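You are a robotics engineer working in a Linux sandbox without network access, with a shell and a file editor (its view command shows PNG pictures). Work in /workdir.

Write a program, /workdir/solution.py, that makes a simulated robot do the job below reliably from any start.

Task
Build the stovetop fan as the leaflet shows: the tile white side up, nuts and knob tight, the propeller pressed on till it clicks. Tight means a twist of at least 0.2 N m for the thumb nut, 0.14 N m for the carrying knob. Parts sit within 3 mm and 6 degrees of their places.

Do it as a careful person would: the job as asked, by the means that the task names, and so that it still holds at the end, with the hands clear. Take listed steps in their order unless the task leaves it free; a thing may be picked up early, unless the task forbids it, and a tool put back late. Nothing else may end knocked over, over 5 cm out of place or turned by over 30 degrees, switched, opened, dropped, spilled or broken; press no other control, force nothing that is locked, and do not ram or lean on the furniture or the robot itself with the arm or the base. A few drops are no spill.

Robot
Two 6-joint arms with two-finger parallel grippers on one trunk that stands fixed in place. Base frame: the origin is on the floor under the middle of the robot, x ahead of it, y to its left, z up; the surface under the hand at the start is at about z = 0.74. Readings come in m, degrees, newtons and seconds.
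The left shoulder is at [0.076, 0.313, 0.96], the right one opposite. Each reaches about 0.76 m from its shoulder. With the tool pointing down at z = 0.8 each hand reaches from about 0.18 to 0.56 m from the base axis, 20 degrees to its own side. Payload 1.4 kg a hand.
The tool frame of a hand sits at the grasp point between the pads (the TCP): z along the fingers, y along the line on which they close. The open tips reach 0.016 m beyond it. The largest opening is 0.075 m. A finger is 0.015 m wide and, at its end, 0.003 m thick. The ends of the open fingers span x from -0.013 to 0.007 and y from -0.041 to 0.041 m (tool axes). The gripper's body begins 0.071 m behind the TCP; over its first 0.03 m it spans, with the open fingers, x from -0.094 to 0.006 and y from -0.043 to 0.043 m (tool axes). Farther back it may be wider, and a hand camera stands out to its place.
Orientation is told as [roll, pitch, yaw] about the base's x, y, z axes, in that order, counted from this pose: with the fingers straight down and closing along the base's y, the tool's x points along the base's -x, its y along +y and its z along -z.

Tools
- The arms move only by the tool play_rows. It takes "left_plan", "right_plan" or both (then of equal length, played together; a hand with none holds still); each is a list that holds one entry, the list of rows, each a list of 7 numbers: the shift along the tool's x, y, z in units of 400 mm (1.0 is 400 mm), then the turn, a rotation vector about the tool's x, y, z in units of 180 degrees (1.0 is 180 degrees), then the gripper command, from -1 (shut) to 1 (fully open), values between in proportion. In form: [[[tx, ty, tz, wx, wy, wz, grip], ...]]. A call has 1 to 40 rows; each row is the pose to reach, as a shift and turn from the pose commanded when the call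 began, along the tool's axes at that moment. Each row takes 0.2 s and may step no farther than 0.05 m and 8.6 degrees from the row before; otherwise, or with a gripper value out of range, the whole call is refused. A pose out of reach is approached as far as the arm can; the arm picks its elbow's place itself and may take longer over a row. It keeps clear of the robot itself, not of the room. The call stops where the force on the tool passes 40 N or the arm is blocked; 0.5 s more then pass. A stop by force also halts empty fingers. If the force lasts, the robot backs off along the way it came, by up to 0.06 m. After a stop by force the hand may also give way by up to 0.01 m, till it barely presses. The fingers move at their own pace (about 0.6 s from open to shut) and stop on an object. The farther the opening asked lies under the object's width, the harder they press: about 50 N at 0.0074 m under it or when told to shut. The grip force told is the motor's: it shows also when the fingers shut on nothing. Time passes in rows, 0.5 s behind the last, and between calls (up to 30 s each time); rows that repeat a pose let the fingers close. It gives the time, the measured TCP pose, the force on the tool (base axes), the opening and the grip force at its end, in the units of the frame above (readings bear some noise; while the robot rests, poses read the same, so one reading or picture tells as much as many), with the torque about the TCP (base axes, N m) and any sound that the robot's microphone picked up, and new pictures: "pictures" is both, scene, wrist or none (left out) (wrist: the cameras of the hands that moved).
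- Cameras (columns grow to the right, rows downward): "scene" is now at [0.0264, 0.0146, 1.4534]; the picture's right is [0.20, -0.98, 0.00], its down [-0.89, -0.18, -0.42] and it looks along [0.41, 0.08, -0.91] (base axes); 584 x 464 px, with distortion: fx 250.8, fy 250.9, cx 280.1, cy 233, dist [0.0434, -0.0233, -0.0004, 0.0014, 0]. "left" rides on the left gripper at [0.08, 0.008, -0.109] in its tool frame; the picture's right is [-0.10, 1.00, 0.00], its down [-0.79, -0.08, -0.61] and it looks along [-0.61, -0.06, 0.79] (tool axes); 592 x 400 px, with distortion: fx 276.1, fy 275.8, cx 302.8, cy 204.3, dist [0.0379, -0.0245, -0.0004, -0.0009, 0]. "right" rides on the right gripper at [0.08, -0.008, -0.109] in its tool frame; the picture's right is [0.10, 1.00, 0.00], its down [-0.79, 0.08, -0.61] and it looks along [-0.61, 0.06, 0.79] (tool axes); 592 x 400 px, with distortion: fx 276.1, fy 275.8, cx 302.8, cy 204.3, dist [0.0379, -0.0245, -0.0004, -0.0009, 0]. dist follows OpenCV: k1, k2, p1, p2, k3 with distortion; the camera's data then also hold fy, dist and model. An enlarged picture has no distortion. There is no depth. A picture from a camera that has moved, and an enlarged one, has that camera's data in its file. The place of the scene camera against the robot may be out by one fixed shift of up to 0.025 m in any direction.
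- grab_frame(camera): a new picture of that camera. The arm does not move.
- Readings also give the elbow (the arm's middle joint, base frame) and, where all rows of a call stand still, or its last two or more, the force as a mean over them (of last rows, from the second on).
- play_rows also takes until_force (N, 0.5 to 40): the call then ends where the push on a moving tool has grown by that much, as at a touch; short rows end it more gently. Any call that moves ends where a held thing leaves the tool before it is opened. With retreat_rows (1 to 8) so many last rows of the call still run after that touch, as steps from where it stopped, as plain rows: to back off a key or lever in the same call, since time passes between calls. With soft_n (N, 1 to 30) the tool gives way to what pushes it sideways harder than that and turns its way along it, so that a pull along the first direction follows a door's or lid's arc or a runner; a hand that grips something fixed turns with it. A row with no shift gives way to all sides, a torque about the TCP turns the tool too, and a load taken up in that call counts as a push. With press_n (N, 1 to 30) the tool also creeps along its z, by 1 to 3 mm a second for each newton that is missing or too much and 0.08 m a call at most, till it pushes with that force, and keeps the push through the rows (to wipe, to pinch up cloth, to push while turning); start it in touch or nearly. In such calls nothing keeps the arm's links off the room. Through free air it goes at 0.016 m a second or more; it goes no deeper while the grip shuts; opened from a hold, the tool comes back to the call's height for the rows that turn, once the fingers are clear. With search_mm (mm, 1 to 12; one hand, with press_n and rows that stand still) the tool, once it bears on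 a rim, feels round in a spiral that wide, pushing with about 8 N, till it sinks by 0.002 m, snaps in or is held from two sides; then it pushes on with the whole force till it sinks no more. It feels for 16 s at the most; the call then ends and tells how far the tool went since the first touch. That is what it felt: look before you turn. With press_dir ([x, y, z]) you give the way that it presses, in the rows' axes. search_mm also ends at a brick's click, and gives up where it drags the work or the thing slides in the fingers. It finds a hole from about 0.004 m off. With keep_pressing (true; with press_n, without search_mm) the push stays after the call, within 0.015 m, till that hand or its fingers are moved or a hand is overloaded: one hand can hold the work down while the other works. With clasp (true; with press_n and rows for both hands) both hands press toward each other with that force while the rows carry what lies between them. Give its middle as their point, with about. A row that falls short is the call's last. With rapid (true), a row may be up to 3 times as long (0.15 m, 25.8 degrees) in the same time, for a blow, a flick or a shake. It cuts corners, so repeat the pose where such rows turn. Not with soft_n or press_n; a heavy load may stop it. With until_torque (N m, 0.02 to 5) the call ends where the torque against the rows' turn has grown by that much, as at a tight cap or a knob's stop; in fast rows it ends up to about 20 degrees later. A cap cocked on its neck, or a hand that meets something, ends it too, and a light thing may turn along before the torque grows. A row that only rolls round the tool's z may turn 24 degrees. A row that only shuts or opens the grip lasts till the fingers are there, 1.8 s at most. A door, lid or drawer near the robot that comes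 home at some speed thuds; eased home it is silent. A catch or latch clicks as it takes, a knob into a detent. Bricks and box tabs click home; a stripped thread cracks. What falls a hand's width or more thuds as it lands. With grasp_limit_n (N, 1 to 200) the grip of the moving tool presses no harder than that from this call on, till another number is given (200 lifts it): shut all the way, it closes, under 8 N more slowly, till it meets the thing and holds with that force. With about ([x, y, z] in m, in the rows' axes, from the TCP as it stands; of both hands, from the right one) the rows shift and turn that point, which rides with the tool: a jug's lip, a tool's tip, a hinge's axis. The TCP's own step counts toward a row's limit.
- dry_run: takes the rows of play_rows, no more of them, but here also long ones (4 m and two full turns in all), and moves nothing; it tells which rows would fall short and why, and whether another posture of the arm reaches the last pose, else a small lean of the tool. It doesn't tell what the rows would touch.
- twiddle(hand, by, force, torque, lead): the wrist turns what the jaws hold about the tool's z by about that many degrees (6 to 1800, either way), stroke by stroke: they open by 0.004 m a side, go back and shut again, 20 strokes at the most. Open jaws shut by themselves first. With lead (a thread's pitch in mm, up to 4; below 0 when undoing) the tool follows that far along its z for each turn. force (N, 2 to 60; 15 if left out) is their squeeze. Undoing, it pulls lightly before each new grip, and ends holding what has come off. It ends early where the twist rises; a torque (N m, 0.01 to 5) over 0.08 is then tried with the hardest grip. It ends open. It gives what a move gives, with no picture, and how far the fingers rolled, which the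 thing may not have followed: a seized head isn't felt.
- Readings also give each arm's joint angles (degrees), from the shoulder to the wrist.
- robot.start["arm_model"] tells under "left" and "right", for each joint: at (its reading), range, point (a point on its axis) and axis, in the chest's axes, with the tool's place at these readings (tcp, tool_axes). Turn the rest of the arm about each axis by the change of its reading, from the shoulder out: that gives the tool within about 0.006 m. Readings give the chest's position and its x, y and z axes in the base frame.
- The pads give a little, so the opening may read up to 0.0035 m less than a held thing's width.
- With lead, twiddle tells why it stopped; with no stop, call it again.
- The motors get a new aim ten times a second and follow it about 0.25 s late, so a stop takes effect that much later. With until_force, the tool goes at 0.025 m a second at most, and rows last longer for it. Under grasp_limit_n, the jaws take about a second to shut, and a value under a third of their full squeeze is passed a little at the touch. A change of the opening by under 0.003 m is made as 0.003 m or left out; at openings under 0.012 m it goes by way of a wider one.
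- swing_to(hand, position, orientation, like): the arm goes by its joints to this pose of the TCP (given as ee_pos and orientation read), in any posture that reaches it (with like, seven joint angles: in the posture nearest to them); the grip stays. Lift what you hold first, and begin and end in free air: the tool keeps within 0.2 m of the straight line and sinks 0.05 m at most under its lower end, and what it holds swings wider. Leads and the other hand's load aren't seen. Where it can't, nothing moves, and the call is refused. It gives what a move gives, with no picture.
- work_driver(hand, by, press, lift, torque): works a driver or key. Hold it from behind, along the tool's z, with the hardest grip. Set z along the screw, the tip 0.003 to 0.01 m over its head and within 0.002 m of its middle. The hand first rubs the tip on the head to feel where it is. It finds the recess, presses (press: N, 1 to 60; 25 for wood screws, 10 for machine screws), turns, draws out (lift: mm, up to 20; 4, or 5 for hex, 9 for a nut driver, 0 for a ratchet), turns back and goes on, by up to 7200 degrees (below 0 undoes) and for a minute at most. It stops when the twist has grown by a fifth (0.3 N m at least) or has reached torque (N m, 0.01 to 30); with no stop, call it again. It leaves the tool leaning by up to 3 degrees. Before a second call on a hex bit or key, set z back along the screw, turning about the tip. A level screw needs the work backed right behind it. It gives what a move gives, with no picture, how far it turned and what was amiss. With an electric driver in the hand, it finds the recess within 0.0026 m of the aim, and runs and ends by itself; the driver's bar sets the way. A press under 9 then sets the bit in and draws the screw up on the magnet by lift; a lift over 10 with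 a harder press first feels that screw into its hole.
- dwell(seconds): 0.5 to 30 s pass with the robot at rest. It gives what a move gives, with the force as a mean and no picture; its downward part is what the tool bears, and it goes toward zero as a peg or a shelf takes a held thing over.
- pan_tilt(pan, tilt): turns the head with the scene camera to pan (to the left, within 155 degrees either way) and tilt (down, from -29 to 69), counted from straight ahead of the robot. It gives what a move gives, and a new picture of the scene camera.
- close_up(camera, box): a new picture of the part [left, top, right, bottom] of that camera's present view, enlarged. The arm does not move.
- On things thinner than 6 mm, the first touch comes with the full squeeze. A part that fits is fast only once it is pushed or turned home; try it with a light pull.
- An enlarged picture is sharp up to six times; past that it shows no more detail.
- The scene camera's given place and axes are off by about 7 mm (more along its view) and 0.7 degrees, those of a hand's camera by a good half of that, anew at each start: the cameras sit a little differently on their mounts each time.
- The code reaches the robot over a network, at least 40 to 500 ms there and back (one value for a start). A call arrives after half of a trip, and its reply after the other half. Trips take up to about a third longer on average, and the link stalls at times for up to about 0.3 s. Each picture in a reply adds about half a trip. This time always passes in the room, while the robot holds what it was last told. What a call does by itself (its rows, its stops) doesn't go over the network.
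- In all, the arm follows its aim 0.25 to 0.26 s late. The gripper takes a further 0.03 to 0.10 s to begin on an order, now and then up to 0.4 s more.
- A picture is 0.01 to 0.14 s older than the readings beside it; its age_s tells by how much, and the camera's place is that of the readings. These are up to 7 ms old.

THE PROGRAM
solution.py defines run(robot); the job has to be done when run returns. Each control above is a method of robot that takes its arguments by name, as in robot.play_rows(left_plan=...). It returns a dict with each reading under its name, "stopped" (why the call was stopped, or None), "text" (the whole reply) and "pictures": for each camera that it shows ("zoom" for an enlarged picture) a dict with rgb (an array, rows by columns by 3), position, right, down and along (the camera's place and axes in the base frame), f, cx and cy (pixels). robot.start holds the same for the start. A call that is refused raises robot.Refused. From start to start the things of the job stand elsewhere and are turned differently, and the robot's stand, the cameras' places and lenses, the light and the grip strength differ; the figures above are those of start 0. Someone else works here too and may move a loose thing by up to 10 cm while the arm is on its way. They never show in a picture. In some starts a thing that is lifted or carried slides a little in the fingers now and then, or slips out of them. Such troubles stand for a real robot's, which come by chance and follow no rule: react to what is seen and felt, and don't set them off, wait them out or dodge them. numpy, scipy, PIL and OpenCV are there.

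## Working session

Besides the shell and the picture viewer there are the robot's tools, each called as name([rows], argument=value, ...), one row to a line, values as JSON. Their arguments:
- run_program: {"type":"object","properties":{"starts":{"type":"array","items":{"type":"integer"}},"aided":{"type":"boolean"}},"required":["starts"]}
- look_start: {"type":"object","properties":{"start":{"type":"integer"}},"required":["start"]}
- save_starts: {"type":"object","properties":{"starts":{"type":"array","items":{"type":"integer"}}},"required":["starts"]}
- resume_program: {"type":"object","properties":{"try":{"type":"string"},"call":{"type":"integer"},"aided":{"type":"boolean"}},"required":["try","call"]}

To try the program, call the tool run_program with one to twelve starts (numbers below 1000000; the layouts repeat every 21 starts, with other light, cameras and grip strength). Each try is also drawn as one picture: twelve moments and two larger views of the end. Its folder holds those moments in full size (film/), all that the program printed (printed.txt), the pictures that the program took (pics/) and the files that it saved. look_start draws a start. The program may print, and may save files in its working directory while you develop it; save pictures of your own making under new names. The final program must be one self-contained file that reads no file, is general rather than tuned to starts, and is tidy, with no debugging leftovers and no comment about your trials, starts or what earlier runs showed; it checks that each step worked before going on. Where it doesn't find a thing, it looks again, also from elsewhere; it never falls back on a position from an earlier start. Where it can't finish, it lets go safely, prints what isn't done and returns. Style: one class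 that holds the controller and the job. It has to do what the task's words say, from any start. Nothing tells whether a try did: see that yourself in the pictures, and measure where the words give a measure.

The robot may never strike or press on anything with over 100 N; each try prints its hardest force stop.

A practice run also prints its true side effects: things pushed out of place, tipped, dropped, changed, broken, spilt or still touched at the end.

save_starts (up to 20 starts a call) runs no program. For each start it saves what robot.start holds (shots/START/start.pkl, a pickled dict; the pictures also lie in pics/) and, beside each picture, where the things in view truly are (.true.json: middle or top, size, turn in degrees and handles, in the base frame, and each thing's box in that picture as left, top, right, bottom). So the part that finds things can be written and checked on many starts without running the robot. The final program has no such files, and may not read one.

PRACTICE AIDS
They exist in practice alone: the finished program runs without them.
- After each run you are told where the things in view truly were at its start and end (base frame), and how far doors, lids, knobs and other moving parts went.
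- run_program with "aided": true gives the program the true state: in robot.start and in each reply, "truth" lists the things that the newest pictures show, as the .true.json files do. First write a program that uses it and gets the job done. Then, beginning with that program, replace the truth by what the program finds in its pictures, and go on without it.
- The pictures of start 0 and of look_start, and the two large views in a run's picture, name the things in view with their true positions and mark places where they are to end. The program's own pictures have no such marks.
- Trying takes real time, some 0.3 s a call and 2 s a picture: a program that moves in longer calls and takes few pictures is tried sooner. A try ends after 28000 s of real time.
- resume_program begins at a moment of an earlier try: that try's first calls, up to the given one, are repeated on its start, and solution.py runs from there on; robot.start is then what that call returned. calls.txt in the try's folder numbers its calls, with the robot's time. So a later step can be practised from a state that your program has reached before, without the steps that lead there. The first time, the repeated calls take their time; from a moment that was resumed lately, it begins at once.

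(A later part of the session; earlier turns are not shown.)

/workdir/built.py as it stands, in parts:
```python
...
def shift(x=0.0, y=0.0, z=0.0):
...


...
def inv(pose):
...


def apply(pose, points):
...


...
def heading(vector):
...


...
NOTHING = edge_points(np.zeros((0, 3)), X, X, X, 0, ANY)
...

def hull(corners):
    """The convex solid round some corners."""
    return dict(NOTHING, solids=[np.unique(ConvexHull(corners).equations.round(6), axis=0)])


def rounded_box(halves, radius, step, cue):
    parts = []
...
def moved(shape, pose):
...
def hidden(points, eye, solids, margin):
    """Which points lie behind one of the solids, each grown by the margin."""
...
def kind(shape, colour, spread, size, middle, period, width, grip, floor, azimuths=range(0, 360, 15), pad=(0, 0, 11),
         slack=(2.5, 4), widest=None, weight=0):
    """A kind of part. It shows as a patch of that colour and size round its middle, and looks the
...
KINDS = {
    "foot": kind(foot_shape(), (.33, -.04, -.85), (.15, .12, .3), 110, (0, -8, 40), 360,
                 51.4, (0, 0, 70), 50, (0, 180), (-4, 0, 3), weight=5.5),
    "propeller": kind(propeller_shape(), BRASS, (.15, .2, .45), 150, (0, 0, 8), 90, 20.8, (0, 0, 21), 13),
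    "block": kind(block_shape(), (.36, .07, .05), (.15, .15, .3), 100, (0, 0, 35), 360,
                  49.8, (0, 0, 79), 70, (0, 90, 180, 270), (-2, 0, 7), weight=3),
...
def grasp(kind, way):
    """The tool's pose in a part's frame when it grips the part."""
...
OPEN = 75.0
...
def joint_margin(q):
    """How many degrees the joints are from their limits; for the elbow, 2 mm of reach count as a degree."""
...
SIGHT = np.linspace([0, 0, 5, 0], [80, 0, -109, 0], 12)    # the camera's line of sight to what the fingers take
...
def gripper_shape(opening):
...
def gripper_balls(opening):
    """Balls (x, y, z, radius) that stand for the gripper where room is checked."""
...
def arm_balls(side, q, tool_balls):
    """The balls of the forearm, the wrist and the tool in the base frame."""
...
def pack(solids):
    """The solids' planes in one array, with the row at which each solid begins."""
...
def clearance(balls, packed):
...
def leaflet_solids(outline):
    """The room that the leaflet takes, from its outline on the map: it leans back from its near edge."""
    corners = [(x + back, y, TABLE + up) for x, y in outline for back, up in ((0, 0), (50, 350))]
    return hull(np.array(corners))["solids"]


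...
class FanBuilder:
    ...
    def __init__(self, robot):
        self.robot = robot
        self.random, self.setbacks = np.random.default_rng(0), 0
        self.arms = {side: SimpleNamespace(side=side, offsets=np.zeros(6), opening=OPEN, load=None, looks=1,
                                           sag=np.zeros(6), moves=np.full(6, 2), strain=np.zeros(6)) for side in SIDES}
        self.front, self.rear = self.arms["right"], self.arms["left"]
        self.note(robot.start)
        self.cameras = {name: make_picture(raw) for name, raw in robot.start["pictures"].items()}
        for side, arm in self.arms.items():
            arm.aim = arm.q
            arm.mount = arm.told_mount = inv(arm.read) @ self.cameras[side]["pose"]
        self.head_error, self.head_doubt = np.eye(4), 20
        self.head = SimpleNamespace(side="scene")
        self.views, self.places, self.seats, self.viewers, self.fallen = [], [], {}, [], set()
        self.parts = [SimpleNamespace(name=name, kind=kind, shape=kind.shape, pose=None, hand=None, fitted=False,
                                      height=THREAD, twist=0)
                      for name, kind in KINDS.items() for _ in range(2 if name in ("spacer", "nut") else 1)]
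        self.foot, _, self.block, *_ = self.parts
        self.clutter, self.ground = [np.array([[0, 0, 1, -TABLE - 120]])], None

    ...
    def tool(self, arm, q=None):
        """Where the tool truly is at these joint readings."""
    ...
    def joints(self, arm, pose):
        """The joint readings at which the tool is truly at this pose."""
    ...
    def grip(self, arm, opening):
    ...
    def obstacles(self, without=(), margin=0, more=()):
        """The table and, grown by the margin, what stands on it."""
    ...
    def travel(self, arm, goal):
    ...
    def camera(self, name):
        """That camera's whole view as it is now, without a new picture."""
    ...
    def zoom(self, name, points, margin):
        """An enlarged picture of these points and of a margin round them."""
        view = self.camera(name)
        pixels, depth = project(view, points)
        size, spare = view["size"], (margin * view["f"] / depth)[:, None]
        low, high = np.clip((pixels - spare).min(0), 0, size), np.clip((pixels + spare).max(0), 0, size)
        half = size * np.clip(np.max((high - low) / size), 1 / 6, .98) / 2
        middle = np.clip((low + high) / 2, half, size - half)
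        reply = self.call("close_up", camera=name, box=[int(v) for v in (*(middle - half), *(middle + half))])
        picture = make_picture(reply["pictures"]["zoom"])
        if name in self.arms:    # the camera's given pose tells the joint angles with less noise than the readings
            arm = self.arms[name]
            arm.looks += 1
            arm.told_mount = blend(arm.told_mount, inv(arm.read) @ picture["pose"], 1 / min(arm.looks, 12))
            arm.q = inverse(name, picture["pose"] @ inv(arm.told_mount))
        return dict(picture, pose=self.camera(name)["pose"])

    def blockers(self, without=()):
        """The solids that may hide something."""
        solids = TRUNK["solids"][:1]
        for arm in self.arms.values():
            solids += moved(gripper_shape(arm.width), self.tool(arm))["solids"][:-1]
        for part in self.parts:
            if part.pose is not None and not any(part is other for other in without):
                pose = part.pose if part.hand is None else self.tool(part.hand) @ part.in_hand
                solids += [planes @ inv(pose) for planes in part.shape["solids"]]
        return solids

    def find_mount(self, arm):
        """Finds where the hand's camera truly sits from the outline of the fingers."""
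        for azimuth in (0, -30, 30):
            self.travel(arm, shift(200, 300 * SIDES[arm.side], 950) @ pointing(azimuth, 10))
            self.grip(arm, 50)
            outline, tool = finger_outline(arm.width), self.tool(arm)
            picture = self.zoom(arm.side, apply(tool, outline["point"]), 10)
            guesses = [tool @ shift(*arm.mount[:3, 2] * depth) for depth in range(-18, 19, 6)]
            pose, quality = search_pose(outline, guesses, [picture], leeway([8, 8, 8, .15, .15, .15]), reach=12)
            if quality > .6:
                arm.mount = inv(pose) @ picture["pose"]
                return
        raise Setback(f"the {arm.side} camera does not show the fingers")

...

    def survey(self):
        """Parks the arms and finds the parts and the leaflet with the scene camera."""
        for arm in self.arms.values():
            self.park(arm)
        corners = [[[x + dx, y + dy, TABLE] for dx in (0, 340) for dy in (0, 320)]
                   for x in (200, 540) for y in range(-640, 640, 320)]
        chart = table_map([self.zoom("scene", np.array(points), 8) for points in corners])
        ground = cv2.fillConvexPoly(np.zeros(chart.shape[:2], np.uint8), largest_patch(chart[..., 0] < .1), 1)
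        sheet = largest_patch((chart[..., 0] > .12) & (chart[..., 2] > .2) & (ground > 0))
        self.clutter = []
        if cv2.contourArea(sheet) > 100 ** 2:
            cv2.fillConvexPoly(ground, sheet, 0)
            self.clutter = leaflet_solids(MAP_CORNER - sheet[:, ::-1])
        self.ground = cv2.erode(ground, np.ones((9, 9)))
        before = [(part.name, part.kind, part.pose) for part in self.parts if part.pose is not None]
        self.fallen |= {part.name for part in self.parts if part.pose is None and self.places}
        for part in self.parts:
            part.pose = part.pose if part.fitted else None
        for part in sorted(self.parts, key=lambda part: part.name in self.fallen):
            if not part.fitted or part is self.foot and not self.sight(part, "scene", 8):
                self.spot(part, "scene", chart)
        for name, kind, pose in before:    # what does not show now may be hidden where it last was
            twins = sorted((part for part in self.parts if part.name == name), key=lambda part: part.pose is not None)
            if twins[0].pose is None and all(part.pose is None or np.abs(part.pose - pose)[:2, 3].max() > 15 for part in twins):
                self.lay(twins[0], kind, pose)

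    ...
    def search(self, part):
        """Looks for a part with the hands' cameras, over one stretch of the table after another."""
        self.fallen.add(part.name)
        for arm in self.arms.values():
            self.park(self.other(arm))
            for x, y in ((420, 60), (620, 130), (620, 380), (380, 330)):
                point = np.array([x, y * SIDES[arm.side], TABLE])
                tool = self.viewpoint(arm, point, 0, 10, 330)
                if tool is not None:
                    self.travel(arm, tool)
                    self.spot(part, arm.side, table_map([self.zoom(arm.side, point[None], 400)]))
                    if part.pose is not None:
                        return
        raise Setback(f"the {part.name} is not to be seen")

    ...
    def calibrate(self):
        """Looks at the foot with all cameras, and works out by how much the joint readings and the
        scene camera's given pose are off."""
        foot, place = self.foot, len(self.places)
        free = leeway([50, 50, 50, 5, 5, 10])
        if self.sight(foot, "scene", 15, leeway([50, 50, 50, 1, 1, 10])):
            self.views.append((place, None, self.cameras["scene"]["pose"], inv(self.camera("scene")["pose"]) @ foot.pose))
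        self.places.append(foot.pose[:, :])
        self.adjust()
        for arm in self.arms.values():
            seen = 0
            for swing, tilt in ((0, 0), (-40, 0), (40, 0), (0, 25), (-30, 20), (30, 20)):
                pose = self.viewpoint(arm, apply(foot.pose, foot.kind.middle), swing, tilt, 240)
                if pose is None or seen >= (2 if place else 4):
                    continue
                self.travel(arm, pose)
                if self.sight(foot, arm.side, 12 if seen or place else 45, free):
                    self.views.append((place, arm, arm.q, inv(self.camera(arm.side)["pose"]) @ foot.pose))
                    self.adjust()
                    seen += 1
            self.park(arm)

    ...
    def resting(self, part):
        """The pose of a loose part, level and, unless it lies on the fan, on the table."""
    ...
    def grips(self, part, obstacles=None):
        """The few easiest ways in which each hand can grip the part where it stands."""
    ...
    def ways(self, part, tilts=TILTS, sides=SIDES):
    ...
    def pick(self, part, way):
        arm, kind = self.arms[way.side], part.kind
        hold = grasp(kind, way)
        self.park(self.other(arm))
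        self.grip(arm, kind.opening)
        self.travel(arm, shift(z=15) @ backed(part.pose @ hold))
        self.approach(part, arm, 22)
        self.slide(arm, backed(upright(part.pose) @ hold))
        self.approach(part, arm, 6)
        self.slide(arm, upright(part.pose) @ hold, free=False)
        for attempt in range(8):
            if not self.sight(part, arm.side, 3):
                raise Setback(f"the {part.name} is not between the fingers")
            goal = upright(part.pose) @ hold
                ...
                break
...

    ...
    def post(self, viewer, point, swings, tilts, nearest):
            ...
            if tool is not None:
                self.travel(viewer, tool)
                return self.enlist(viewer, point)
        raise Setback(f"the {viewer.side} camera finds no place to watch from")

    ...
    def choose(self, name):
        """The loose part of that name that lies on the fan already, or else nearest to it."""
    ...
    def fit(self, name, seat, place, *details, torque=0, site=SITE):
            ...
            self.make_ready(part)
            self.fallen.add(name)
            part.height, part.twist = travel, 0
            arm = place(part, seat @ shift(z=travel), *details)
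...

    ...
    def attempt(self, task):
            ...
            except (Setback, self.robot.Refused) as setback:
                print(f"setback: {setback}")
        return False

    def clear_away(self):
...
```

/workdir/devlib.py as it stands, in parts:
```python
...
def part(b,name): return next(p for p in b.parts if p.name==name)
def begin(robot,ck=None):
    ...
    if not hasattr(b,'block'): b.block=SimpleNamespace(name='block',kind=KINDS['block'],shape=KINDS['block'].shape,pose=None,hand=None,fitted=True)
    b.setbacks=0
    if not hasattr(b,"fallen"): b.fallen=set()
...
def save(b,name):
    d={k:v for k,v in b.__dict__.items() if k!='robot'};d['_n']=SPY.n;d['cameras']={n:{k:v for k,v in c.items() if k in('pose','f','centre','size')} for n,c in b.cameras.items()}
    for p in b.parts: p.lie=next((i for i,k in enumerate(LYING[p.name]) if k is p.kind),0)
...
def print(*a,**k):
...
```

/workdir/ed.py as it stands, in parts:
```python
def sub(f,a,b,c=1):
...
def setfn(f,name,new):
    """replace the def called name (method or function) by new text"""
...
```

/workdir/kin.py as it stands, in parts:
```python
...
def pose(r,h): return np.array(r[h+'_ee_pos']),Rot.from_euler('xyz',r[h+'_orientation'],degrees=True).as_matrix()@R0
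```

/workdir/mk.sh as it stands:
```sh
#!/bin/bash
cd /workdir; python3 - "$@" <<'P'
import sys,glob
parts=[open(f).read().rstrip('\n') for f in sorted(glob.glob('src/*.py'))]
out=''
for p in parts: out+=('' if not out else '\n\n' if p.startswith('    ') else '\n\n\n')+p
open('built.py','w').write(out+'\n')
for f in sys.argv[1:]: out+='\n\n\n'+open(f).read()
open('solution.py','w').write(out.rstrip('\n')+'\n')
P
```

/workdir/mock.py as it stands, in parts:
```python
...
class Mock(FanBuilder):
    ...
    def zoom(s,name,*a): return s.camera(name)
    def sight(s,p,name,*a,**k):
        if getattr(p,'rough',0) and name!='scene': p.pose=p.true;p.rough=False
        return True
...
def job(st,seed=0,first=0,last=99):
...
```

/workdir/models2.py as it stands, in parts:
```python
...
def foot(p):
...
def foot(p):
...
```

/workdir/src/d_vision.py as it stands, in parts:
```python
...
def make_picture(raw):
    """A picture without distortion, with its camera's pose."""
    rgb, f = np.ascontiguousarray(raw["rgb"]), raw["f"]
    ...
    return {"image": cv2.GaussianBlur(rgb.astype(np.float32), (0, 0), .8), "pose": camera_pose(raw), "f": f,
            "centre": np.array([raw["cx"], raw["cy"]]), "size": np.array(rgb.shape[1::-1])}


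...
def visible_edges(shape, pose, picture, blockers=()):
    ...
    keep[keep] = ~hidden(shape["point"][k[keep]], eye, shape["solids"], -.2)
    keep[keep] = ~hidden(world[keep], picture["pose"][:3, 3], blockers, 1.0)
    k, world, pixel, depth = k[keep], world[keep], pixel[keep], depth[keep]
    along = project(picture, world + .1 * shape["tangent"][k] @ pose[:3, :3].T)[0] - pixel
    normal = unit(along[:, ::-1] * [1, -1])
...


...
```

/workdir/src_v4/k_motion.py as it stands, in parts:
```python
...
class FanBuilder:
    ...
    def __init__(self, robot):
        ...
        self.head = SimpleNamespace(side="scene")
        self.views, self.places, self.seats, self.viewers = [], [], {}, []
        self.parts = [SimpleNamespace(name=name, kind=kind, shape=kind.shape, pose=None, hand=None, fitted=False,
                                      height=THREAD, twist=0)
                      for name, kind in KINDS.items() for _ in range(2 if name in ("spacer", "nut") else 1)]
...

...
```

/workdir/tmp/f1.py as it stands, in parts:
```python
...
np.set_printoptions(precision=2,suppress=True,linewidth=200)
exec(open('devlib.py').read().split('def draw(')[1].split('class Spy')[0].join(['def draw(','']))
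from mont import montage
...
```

View /workdir/tmp/m.png

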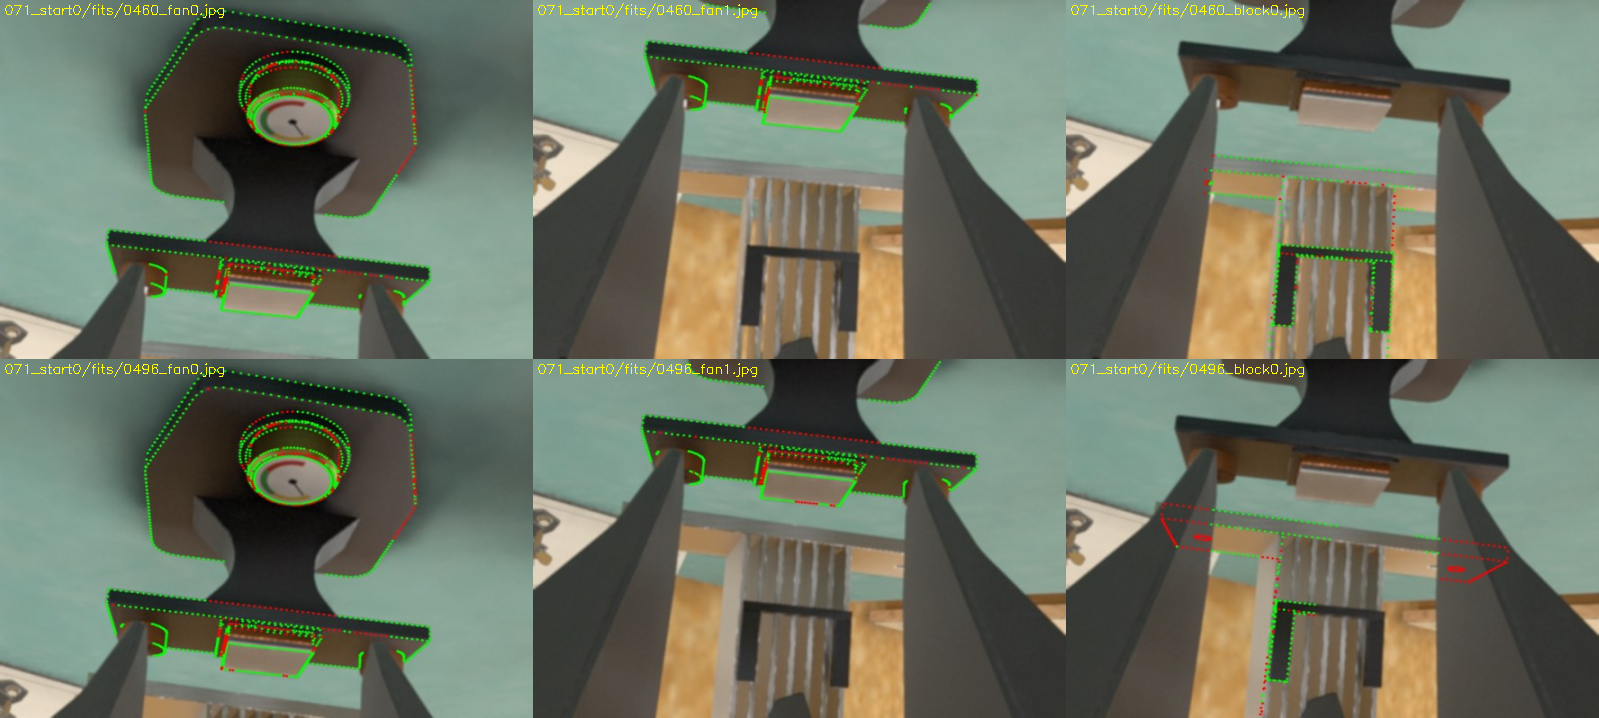

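```bash
cd /workdir && python3 - <<'E'
from ed import *
sub('d','''"""A picture without distortion, with its camera's pose."""''','''"""A picture without distortion, with its camera's pose and, as seen from that, the solids of the hands."""''')
sub('d','''"size": np.array(rgb.shape[1::-1])}''','''"size": np.array(rgb.shape[1::-1]), "hands": []}''')
sub('d','''    keep[keep] = ~hidden(world[keep], picture["pose"][:3, 3], blockers, 1.0)
''','''    keep[keep] = ~hidden(world[keep], picture["pose"][:3, 3], blockers, 1.0)
    keep[keep] = ~hidden(apply(inv(picture["pose"]), world[keep]), np.zeros(3), picture["hands"], 1.0)
''')
sub('l','''        return dict(picture, pose=self.camera(name)["pose"])
''','''        pose = self.camera(name)["pose"]
        hands = [moved(gripper_shape(arm.width), inv(pose) @ self.tool(arm))["solids"][:-1] for arm in self.arms.values()]
        return dict(picture, pose=pose, hands=sum(hands, []))
''')
sub('l','''"""The solids that may hide something."""''','''"""The solids, other than the hands, that may hide something."""''')
sub('l','''        for arm in self.arms.values():
            solids += moved(gripper_shape(arm.width), self.tool(arm))["solids"][:-1]
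''','')
sub('l','''picture = self.zoom(arm.side, apply(tool, outline["point"]), 10)''','''picture = dict(self.zoom(arm.side, apply(tool, outline["point"]), 10), hands=[])''')
sub('l','''    def survey(self):''','''    def visit(self, arm, viewpoint):
        """Goes to a viewpoint and takes the fingers out of the picture."""
        self.travel(arm, viewpoint)
        if arm.opening < OPEN:
            self.grip(arm, OPEN)

    def survey(self):''')
sub('l','''                    self.travel(arm, tool)
                    self.spot''','''                    self.visit(arm, tool)
                    self.spot''')
sub('l','''                self.travel(arm, tool)
                self.grip(arm, OPEN)
                yield''','''                self.visit(arm, tool)
                yield''')
sub('l','''                self.travel(arm, pose)
                if self.sight(foot''','''                self.visit(arm, pose)
                if self.sight(foot''')
sub('n','''                self.travel(viewer, tool)
                return self.enlist''','''                self.visit(viewer, tool)
                return self.enlist''')
sub('n','''                self.travel(viewer, tool)
            picture''','''                self.visit(viewer, tool)
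            picture''')
sub('devlib.py',"if k in('pose','f','centre','size')","if k in('pose','f','centre','size','hands')")
E
grep -n "solids\"\]\[:-1\]\|gripper_shape" src/*.py; ./mk.sh; (time OMP_NUM_THREADS=1 timeout 570 python3 mock.py) 2>&1 | tail -30
```

```text
src/f_gripper.py:35:def gripper_shape(opening):
src/l_looking.py:25:        hands = [moved(gripper_shape(arm.width), inv(pose) @ self.tool(arm))["solids"][:-1] for arm in self.arms.values()]
1 r cpu27 gap(87, 'block6') clip(97, 'nut8', 'pick') foo:l0/0 >(345,20) blo:l90/30 >(540,200) kno:r45/50 >(500,-80)
0 r cpu48 gap(85, 'foot1') clip(5, 'nut8', 'slide') mot:l90/0 >(420,120) nut:l200/20 >(420,-120) foo:r180/45 >(345,20) the:l45/45 >(540,80) kno:DRAG > kno:l105/50 >(540,440) mot:l90/45 >(380,-240)
2 r cpu49 gap(85, 'foot1') clip(817, 'spacer5', 'pick') blo:l0/45 >(540,80) kno:l60/0 >(300,160) foo:r180/0 >(345,20) the:DRAG > the:l330/40 >(340,240) spa:l0/30 >(540,280) mot:r90/20 >(540,-160)
3 r cpu49 gap(88, 'foot1') clip(868, 'spacer5', 'pick') mot:r90/10 >(500,-80) til:l90/20 >(420,120) nut:r40/0 >(380,-160) blo:l90/10 >(500,240) foo:l180/60 >(340,0) foo:r0/0 >(345,20) the:l210/0 >(340,240) spa:l345/40 >(540,360) kno:l135/30 >(540,160) mot:DRAG > mot:DRAG > mot:DRAG > mot:DRAG > !!motor10: the left arm finds no free way @draw_nearer/draw_nearer/travel
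4 r cpu23 gap(83, 'foot1') clip(0, 'tile3', 'withdraw') foo:r180/10 >(345,20) til:l270/30 >(540,320) blo:l270/40 >(540,80) mot:DRAG > mot:DRAG > mot:DRAG > mot:DRAG > mot:DRAG > mot:DRAG > !!motor10: the left arm finds no free way @draw_nearer/draw_nearer/travel
5 r cpu32 gap(78, 'foot1') clip(0, 'tile3', 'withdraw') spa:l180/10 >(500,40) spa:l0/0 >(420,120) nut:l20/20 >(420,-120) foo:r180/35 >(345,20) the:r45/50 >(540,-80) blo:l90/60 >(540,160) nut:r350/50 >(540,-160)
6 r cpu38 gap(85, 'foot1') clip(869, 'nut8', 'pick') nut:l240/20 >(340,-160) foo:r180/0 >(345,20) the:l0/0 >(380,240) til:l90/40 >(540,80) spa:l15/35 >(540,440) blo:l0/50 >(540,320) nut:l340/30 >(540,80) pro:r165/35 >(540,-160)
7 r cpu41 gap(77, 'foot1') clip(930, 'nut8', 'pick') mot:r90/10 >(500,-40) nut:r40/0 >(420,-120) foo:l180/0 >(460,80) foo:r180/35 >(345,20) the:l165/0 >(420,160) blo:l90/45 >(540,200) nut:l340/50 >(540,80)
9 r cpu33 gap(92, 'block6') clip(23, 'nut8', 'slide') til:l270/0 >(460,80) spa:r30/0 >(380,-160) foo:r180/10 >(345,20) the:l0/0 >(340,200) kno:l180/35 >(540,160)
8 r cpu73 gap(77, 'foot1') clip(0, 'tile3', 'withdraw') nut:r120/0 >(340,-160) foo:r180/20 >(345,20) the:l315/0 >(380,240) til:r180/40 >(500,-40) blo:l0/60 >(540,280) mot:DRAG > mot:DRAG > mot:DRAG > mot:DRAG > mot:DRAG > mot:DRAG > mot:DRAG > !!motor10: the motor does not come to lie as needed @fit/slot_in/bring
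11 r cpu38 gap(87, 'block6') clip(486, 'spacer5', 'pick') spa:l315/0 >(300,160) nut:r140/0 >(420,-120) foo:l0/40 >(345,20) the:l195/0 >(380,240) spa:l345/35 >(540,160) blo:l0/55 >(540,320)
10 r cpu78 gap(87, 'block6') clip(0, 'tile3', 'withdraw') mot:l90/50 >(500,-80) foo:l0/10 >(345,20) the:l105/0 >(500,120) spa:l135/50 >(540,80) spa:l15/40 >(540,320) blo:l90/60 >(540,160) kno:l120/20 >(540,320) mot:DRAG > mot:DRAG > mot:DRAG > mot:DRAG > mot:DRAG > mot:DRAG > !!motor10: the right arm finds no free way @draw_nearer/draw_nearer/travel
12 r cpu45 gap(82, 'foot1') clip(50, 'spacer5', 'pick') mot:l90/20 >(500,-40) spa:l270/0 >(420,120) foo:l180/20 >(340,200) foo:r180/30 >(345,20) til:l180/30 >(420,320) spa:l0/30 >(540,480) kno:l120/20 >(540,440) mot:DRAG > mot:DRAG > mot:DRAG > mot:l90/50 >(380,-280)
13 r cpu35 gap(88, 'foot1') clip(0, 'tile3', 'withdraw') foo:r0/0 >(345,20) the:l225/40 >(460,80) spa:l330/40 >(540,80) blo:l180/50 >(500,320) kno:r225/50 >(460,-80) mot:r90/10 >(540,-120)
14 r cpu48 gap(87, 'block6') clip(0, 'tile3', 'withdraw') nut:l190/20 >(420,-120) foo:r0/40 >(500,40) foo:l0/30 >(345,20) blo:l270/35 >(540,320) mot:DRAG > mot:DRAG > mot:DRAG > mot:DRAG > mot:DRAG > mot:DRAG > mot:DRAG > !!motor10: the motor does not come to lie as needed @fit/slot_in/bring
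15 r cpu39 gap(87, 'block6') clip(906, 'spacer5', 'pick') nut:r180/0 >(460,-80) foo:l0/60 >(345,20) the:l255/0 >(340,240) spa:l0/50 >(540,80)
16 r cpu34 gap(99, 'block6') clip(793, 'spacer5', 'pick') mot:r90/10 >(380,-120) foo:l0/0 >(345,20) the:l240/0 >(380,240) til:DRAG > til:l90/50 >(540,280) spa:l0/40 >(540,280) blo:l180/35 >(500,160) mot:r90/45 >(380,-160) pro:r90/50 >(540,-320)
17 r cpu33 gap(84, 'foot1') clip(0, 'tile3', 'withdraw') til:l270/20 >(340,-160) the:l300/0 >(460,80) kno:l255/20 >(500,-40) foo:r180/60 >(380,0) foo:r180/0 >(345,20) spa:l0/50 >(540,80) blo:l180/40 >(500,160) mot:r90/0 >(500,-200)
18 r cpu38 gap(87, 'block6') clip(895, 'spacer5', 'pick') mot:r90/30 >(500,-40) nut:r200/0 >(420,-120) foo:l0/50 >(420,80) foo:l0/0 >(345,20) the:l225/20 >(460,120) blo:l90/30 >(540,120) spa:l90/50 >(540,240) spa:l0/45 >(540,280) mot:DRAG > mot:DRAG > mot:DRAG > mot:DRAG > !!motor10: the left arm finds no free way @draw_nearer/draw_nearer/travel
19 r cpu34 gap(87, 'block6') clip(40, 'spacer5', 'slide') til:l90/20 >(460,-80) the:l135/0 >(380,160) nut:l100/0 >(460,200) foo:l0/40 >(345,20) blo:l90/30 >(540,360) nut:l350/0 >(420,200)
20 r cpu34 gap(77, 'foot1') clip(622, 'nut8', 'pick') til:l180/0 >(300,160) the:l300/20 >(380,-160) kno:l60/0 >(420,120) foo:r180/35 >(345,20) blo:l270/45 >(540,240) nut:r20/50 >(540,-80) pro:r120/40 >(540,-280)

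real	7m28.609s
user	14m2.945s
sys	0m0.457s
```

```bash
cd /workdir && for s in 0 3 4 8; do grep -E "PICK motor|DRAW_NEARER motor" runs/071_start$s/log.txt; echo; done; cat > tmp/dbg.py <<'E'
exec(open('mock.py').read().split("if __name__")[0])
b=job(4,0,0,9)
p=b.choose('motor');print(p.pose[:3,3],heading(p.pose[:3,0]),p.kind is KINDS['motor'])
print(b.grips(p))
S=SIGHT.copy()
SIGHT[:]=[0,0,-60,0]
print(b.grips(p))
E
OMP_NUM_THREADS=1 python3 tmp/dbg.py
```

```text
[69 103s] PICK motor ('left', 90, 0) [377.42 101.5 ]
[1519 2701s] PICK motor ('left', 90, 10) [421.2  121.62]
[1542 2740s] PICK motor ('right', 90, 40) [419.39 159.92]

[88 116s] PICK motor ('right', 90, 10) [518.06 -83.92]
[1146 2392s] PICK motor ('right', 90, 40) [505.63 -81.82]

[1331 2029s] PICK motor ('right', 90, 40) [623.48 -64.84]

[1204 1984s] PICK motor ('right', 90, 40) [ 485.83 -145.1 ]

4 r cpu20 gap(83, 'foot1') clip(0, 'tile3', 'withdraw') foo:r180/10 >(345,20) til:l270/30 >(540,320) blo:l270/40 >(540,80)
[612.2 -62.6 740. ] -95.0 True
[]
[]
```

```bash
cd /workdir && cat > tmp/dbg.py <<'E'
exec(open('mock.py').read().split("if __name__")[0])
b=job(4,0,0,9)
p=b.choose('motor');pose=b.resting(p);print(pose)
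print([(x.name,x.pose[:3,3]) for x in b.parts])
for way in b.ways(p,(30,40,50)):
    arm,hold=b.arms[way.side],pose@grasp(p.kind,way);q=b.joints(arm,hold)
    balls=arm_balls(arm.side,q+arm.offsets,gripper_balls(p.kind.opening))
    print(way,joint_margin(q),clearance(balls,b.obstacles([p],7)),clearance(balls,b.obstacles([p,b.foot],7)))
pts=apply(b.foot.pose,b.foot.shape['point']);print(pts.min(0),pts.max(0))
for pl in b.foot.shape['solids']:
    d=clearance(balls,pack([pl@inv(b.foot.pose)]))
    if d<10: print(d,pl)
E
OMP_NUM_THREADS=1 python3 tmp/dbg.py
```

```text
4 r cpu21 gap(83, 'foot1') clip(0, 'tile3', 'withdraw') foo:r180/10 >(345,20) til:l270/30 >(540,320) blo:l270/40 >(540,80)
[[ -0.1   1.    0.  612.2]
 [ -1.   -0.1   0.  -62.6]
 [  0.    0.    1.  740. ]
 [  0.    0.    0.    1. ]]
[('foot', array([344.9,  19.9, 740. ])), ('propeller', array([ 555.9, -232.2,  740. ])), ('motor', array([612.2, -62.6, 740. ]))]
Way(side='left', azimuth=90, tilt=30) -11.247634578788835 -10.03745050035252 4.090060409727698
Way(side='left', azimuth=90, tilt=40) -1.125942267991583 -2.1701891097754924 5.904220073480246
Way(side='left', azimuth=90, tilt=50) 15.239541839702023 -20.09623158311217 5.78096324004764
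Way(side='right', azimuth=90, tilt=30) 12.273251499595005 0.20705753528409332 6.303847577293368
Way(side='right', azimuth=90, tilt=40) 30.408894113690586 -2.0574247509581483 5.904220073480246
Way(side='right', azimuth=90, tilt=50) 46.59102944224877 -13.429411084971889 5.780963240047754
[257.5 -67.5 740. ] [420.4  95.4 944.4]
2.708789753433166 [[   0.4    0.4   -0.8  148.4]
 [   0.2    0.5   -0.8  148.4]
 [   0.5    0.2   -0.8  148.4]
 [  -0.     0.6   -0.8  148.4]
 [   0.6   -0.    -0.8  148.4]
 [  -0.3    0.5   -0.8  148.4]
 [   0.5   -0.3   -0.8  148.4]
 [   0.     0.    -1.   185.1]
 [   0.     0.     1.  -189. ]
 [  -0.4    0.4   -0.8  148.4]
 [   0.4   -0.4   -0.8  148.4]
 [  -0.5    0.1   -0.8  148.4]
 [   0.1   -0.5   -0.8  148.4]
 [  -0.6   -0.1   -0.8  148.4]
 [  -0.1   -0.6   -0.8  148.4]
 [  -0.5   -0.3   -0.8  148.4]
 [  -0.3   -0.5   -0.8  148.4]]
-6.429411084971889 [[   0.3    0.3    0.9 -181.9]
 [   0.2    0.5    0.9 -181.9]
 [   0.5    0.2    0.9 -181.9]
 [  -0.     0.5    0.9 -181.9]
 [   0.5   -0.     0.9 -181.9]
 [  -0.2    0.4    0.9 -181.9]
 [   0.4   -0.2    0.9 -181.9]
 [   0.     0.    -1.   200.6]
 [   0.     0.     1.  -204.4]
 [  -0.4    0.3    0.9 -181.9]
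 [   0.3   -0.4    0.9 -181.9]
 [  -0.5    0.1    0.9 -181.9]
 [   0.1   -0.5    0.9 -181.9]
 [  -0.5   -0.1    0.9 -181.9]
 [  -0.1   -0.5    0.9 -181.9]
 [  -0.4   -0.3    0.9 -181.9]
 [  -0.3   -0.4    0.9 -181.9]]
```

```bash
cd /workdir && python3 - <<'E'
from ed import *
setfn('b','hull','''
def hull(corners):
    """The convex solid round some corners, with the planes of the box round them."""
    box = np.c_[np.r_[np.eye(3), -np.eye(3)], np.r_[-np.max(corners, 0), np.min(corners, 0)]]
    return dict(NOTHING, solids=[np.unique(np.r_[ConvexHull(corners).equations, box].round(6), axis=0)])
''')
sub('f','hull(np.array(corners))','hull(corners)')
sub('mock.py',"p.pose=p.true;p.rough=False","p.pose=p.true if p.kind.period else shift(*(p.true-p.pose)[:3,3])@p.pose;p.rough=False")
E
./mk.sh; (time OMP_NUM_THREADS=1 timeout 570 python3 mock.py) 2>&1 | tail -30
```

```text
1 r cpu20 gap(87, 'block6') clip(0, 'tile3', 'withdraw') foo:l0/0 >(345,20) blo:l90/30 >(540,200) kno:r45/50 >(500,-80)
0 r cpu31 gap(85, 'foot1') clip(0, 'tile3', 'withdraw') mot:l90/0 >(420,120) nut:l200/20 >(420,-120) foo:r180/45 >(345,20) the:l45/45 >(540,80) kno:DRAG > kno:l105/50 >(540,440) mot:l90/0 >(420,160)
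2 r cpu29 gap(85, 'foot1') clip(0, 'tile3', 'withdraw') blo:l0/45 >(540,80) kno:l60/0 >(300,160) foo:r180/0 >(345,20) the:DRAG > the:l330/40 >(340,240) spa:l0/30 >(540,280)
3 r cpu36 gap(88, 'foot1') clip(0, 'tile3', 'withdraw') mot:r90/10 >(500,-80) til:l90/20 >(420,120) nut:r40/0 >(380,-160) blo:l90/10 >(500,240) foo:l180/60 >(340,0) foo:r0/0 >(345,20) the:l210/0 >(340,240) spa:l345/40 >(540,360) kno:l135/30 >(540,160)
4 r cpu22 gap(83, 'foot1') clip(0, 'tile3', 'withdraw') foo:r180/10 >(345,20) til:l270/30 >(540,320) blo:l270/40 >(540,80)
5 r cpu23 gap(78, 'foot1') clip(0, 'tile3', 'withdraw') spa:l180/10 >(500,40) spa:l0/0 >(420,120) nut:l20/20 >(420,-120) foo:r180/35 >(345,20) the:r45/50 >(540,-80) blo:l90/60 >(540,160) nut:r350/50 >(540,-160)
6 r cpu30 gap(85, 'foot1') clip(0, 'tile3', 'withdraw') nut:l240/20 >(340,-160) foo:r180/0 >(345,20) the:l240/0 >(380,240) til:l90/40 >(540,80) spa:l15/35 >(540,440) blo:l0/50 >(540,320) nut:l340/30 >(540,80) pro:r165/35 >(540,-160)
7 r cpu24 gap(77, 'foot1') clip(0, 'tile3', 'withdraw') mot:r90/10 >(500,-40) nut:r40/0 >(420,-120) foo:l180/0 >(460,80) foo:r180/35 >(345,20) the:l165/0 >(420,160) blo:l90/45 >(540,200) nut:l340/50 >(540,80)
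8 r cpu29 gap(77, 'foot1') clip(0, 'tile3', 'withdraw') nut:r120/0 >(340,-160) foo:r180/20 >(345,20) the:l315/0 >(380,240) til:r180/40 >(500,-40) blo:l0/60 >(540,280)
9 r cpu28 gap(92, 'block6') clip(0, 'tile3', 'withdraw') til:l270/0 >(460,80) spa:r30/0 >(380,-160) foo:r180/10 >(345,20) the:l0/0 >(340,200) kno:l180/35 >(540,160)
10 r cpu29 gap(87, 'block6') clip(0, 'tile3', 'withdraw') mot:l90/50 >(500,-80) foo:l0/10 >(345,20) the:l105/0 >(500,120) spa:l135/50 >(540,80) spa:l15/40 >(540,320) blo:l90/60 >(540,160) kno:l120/20 >(540,320) pro:r30/40 >(540,-120)
11 r cpu28 gap(87, 'block6') clip(0, 'tile3', 'withdraw') spa:l315/0 >(300,160) nut:r140/0 >(420,-120) foo:l0/40 >(345,20) the:l195/0 >(380,240) spa:l345/35 >(540,160) blo:l0/55 >(540,320)
12 r cpu28 gap(82, 'foot1') clip(0, 'tile3', 'withdraw') mot:l90/20 >(500,-40) spa:l270/0 >(420,120) foo:l180/20 >(340,200) foo:r180/30 >(345,20) til:l180/30 >(420,320) spa:l345/35 >(540,480) kno:l120/20 >(540,440) mot:r90/10 >(500,-40)
13 r cpu26 gap(88, 'foot1') clip(0, 'tile3', 'withdraw') foo:r0/0 >(345,20) the:l225/40 >(460,80) spa:l330/40 >(540,80) blo:l180/50 >(500,320) kno:r225/50 >(460,-80)
14 r cpu24 gap(87, 'block6') clip(0, 'tile3', 'withdraw') nut:l190/20 >(420,-120) foo:r0/40 >(500,40) foo:l0/30 >(345,20) blo:l270/35 >(540,320) pro:r90/30 >(540,-240)
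15 r cpu31 gap(87, 'block6') clip(0, 'tile3', 'withdraw') nut:r180/0 >(460,-80) foo:l0/60 >(345,20) the:l255/0 >(340,240) spa:l0/50 >(540,80)
16 r cpu28 gap(97, 'block6') clip(0, 'tile3', 'withdraw') mot:r90/10 >(380,-120) foo:l0/0 >(345,20) the:l240/0 >(380,240) til:DRAG > til:l90/50 >(540,440) spa:l0/40 >(540,280) blo:l180/35 >(500,160) pro:r90/50 >(540,-320)
17 r cpu28 gap(84, 'foot1') clip(0, 'tile3', 'withdraw') til:l270/20 >(340,-160) the:l285/0 >(460,80) kno:l255/20 >(500,-40) foo:r180/60 >(380,0) foo:r180/0 >(345,20) spa:l0/50 >(540,80) blo:l180/40 >(500,160)
18 r cpu28 gap(87, 'block6') clip(0, 'tile3', 'withdraw') mot:r90/30 >(500,-40) nut:r200/0 >(420,-120) foo:l0/50 >(420,80) foo:l0/0 >(345,20) the:l225/20 >(460,120) blo:l90/30 >(540,120) spa:l90/50 >(540,240) spa:l0/45 >(540,280)
19 r cpu26 gap(87, 'block6') clip(0, 'tile3', 'withdraw') til:l90/20 >(460,-80) the:l135/0 >(380,160) nut:l100/0 >(460,200) foo:l0/40 >(345,20) blo:l90/30 >(540,360) nut:l350/0 >(420,200)
20 r cpu25 gap(80, 'foot1') clip(0, 'tile3', 'withdraw') til:l180/0 >(300,160) the:l300/20 >(380,-160) kno:l60/0 >(420,120) foo:r180/35 >(345,20) blo:l270/45 >(540,240) nut:r20/50 >(540,-80) pro:r120/40 >(540,-280)

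real	4m53.469s
user	9m29.498s
sys	0m0.171s
```

```bash
cd /workdir && python3 - <<'E'
from ed import *
sub('src/p_job.py','''            self.fallen.add(name)
''','')
sub('src/p_job.py','''                print(f"setback: {setback}")
''','''                print(f"setback: {setback}")
                self.fallen.add(self.handled)
''')
sub('m','''        hold = grasp(kind, way)
        self.park''','''        hold, self.handled = grasp(kind, way), part.name
        self.park''')
sub('k','''        self.views, self.places, self.seats, self.viewers, self.fallen = [], [], {}, [], set()
''','''        self.views, self.places, self.seats, self.viewers = [], [], {}, []
        self.fallen, self.handled = set(), None    # the names of parts that may have fallen over, and of the last one taken
''')
sub('devlib.py','b.setbacks=0','b.setbacks=0;b.handled=None')
E
./mk.sh devlib.py dev_a.py; python3 -m pyflakes built.py 2>&1 | head; OMP_NUM_THREADS=1 python3 mock.py 1 | tail -3; rm -rf src_v6; cp -r src src_v6; df -h . | tail -1
```

```text
python3.13: No module named pyflakes
1 r cpu18 gap(87, 'block6') clip(0, 'tile3', 'withdraw') foo:l0/0 >(345,20) blo:l90/30 >(540,200) kno:r45/50 >(500,-80)
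/dev/vda        252G   16G   66G  20% /
```

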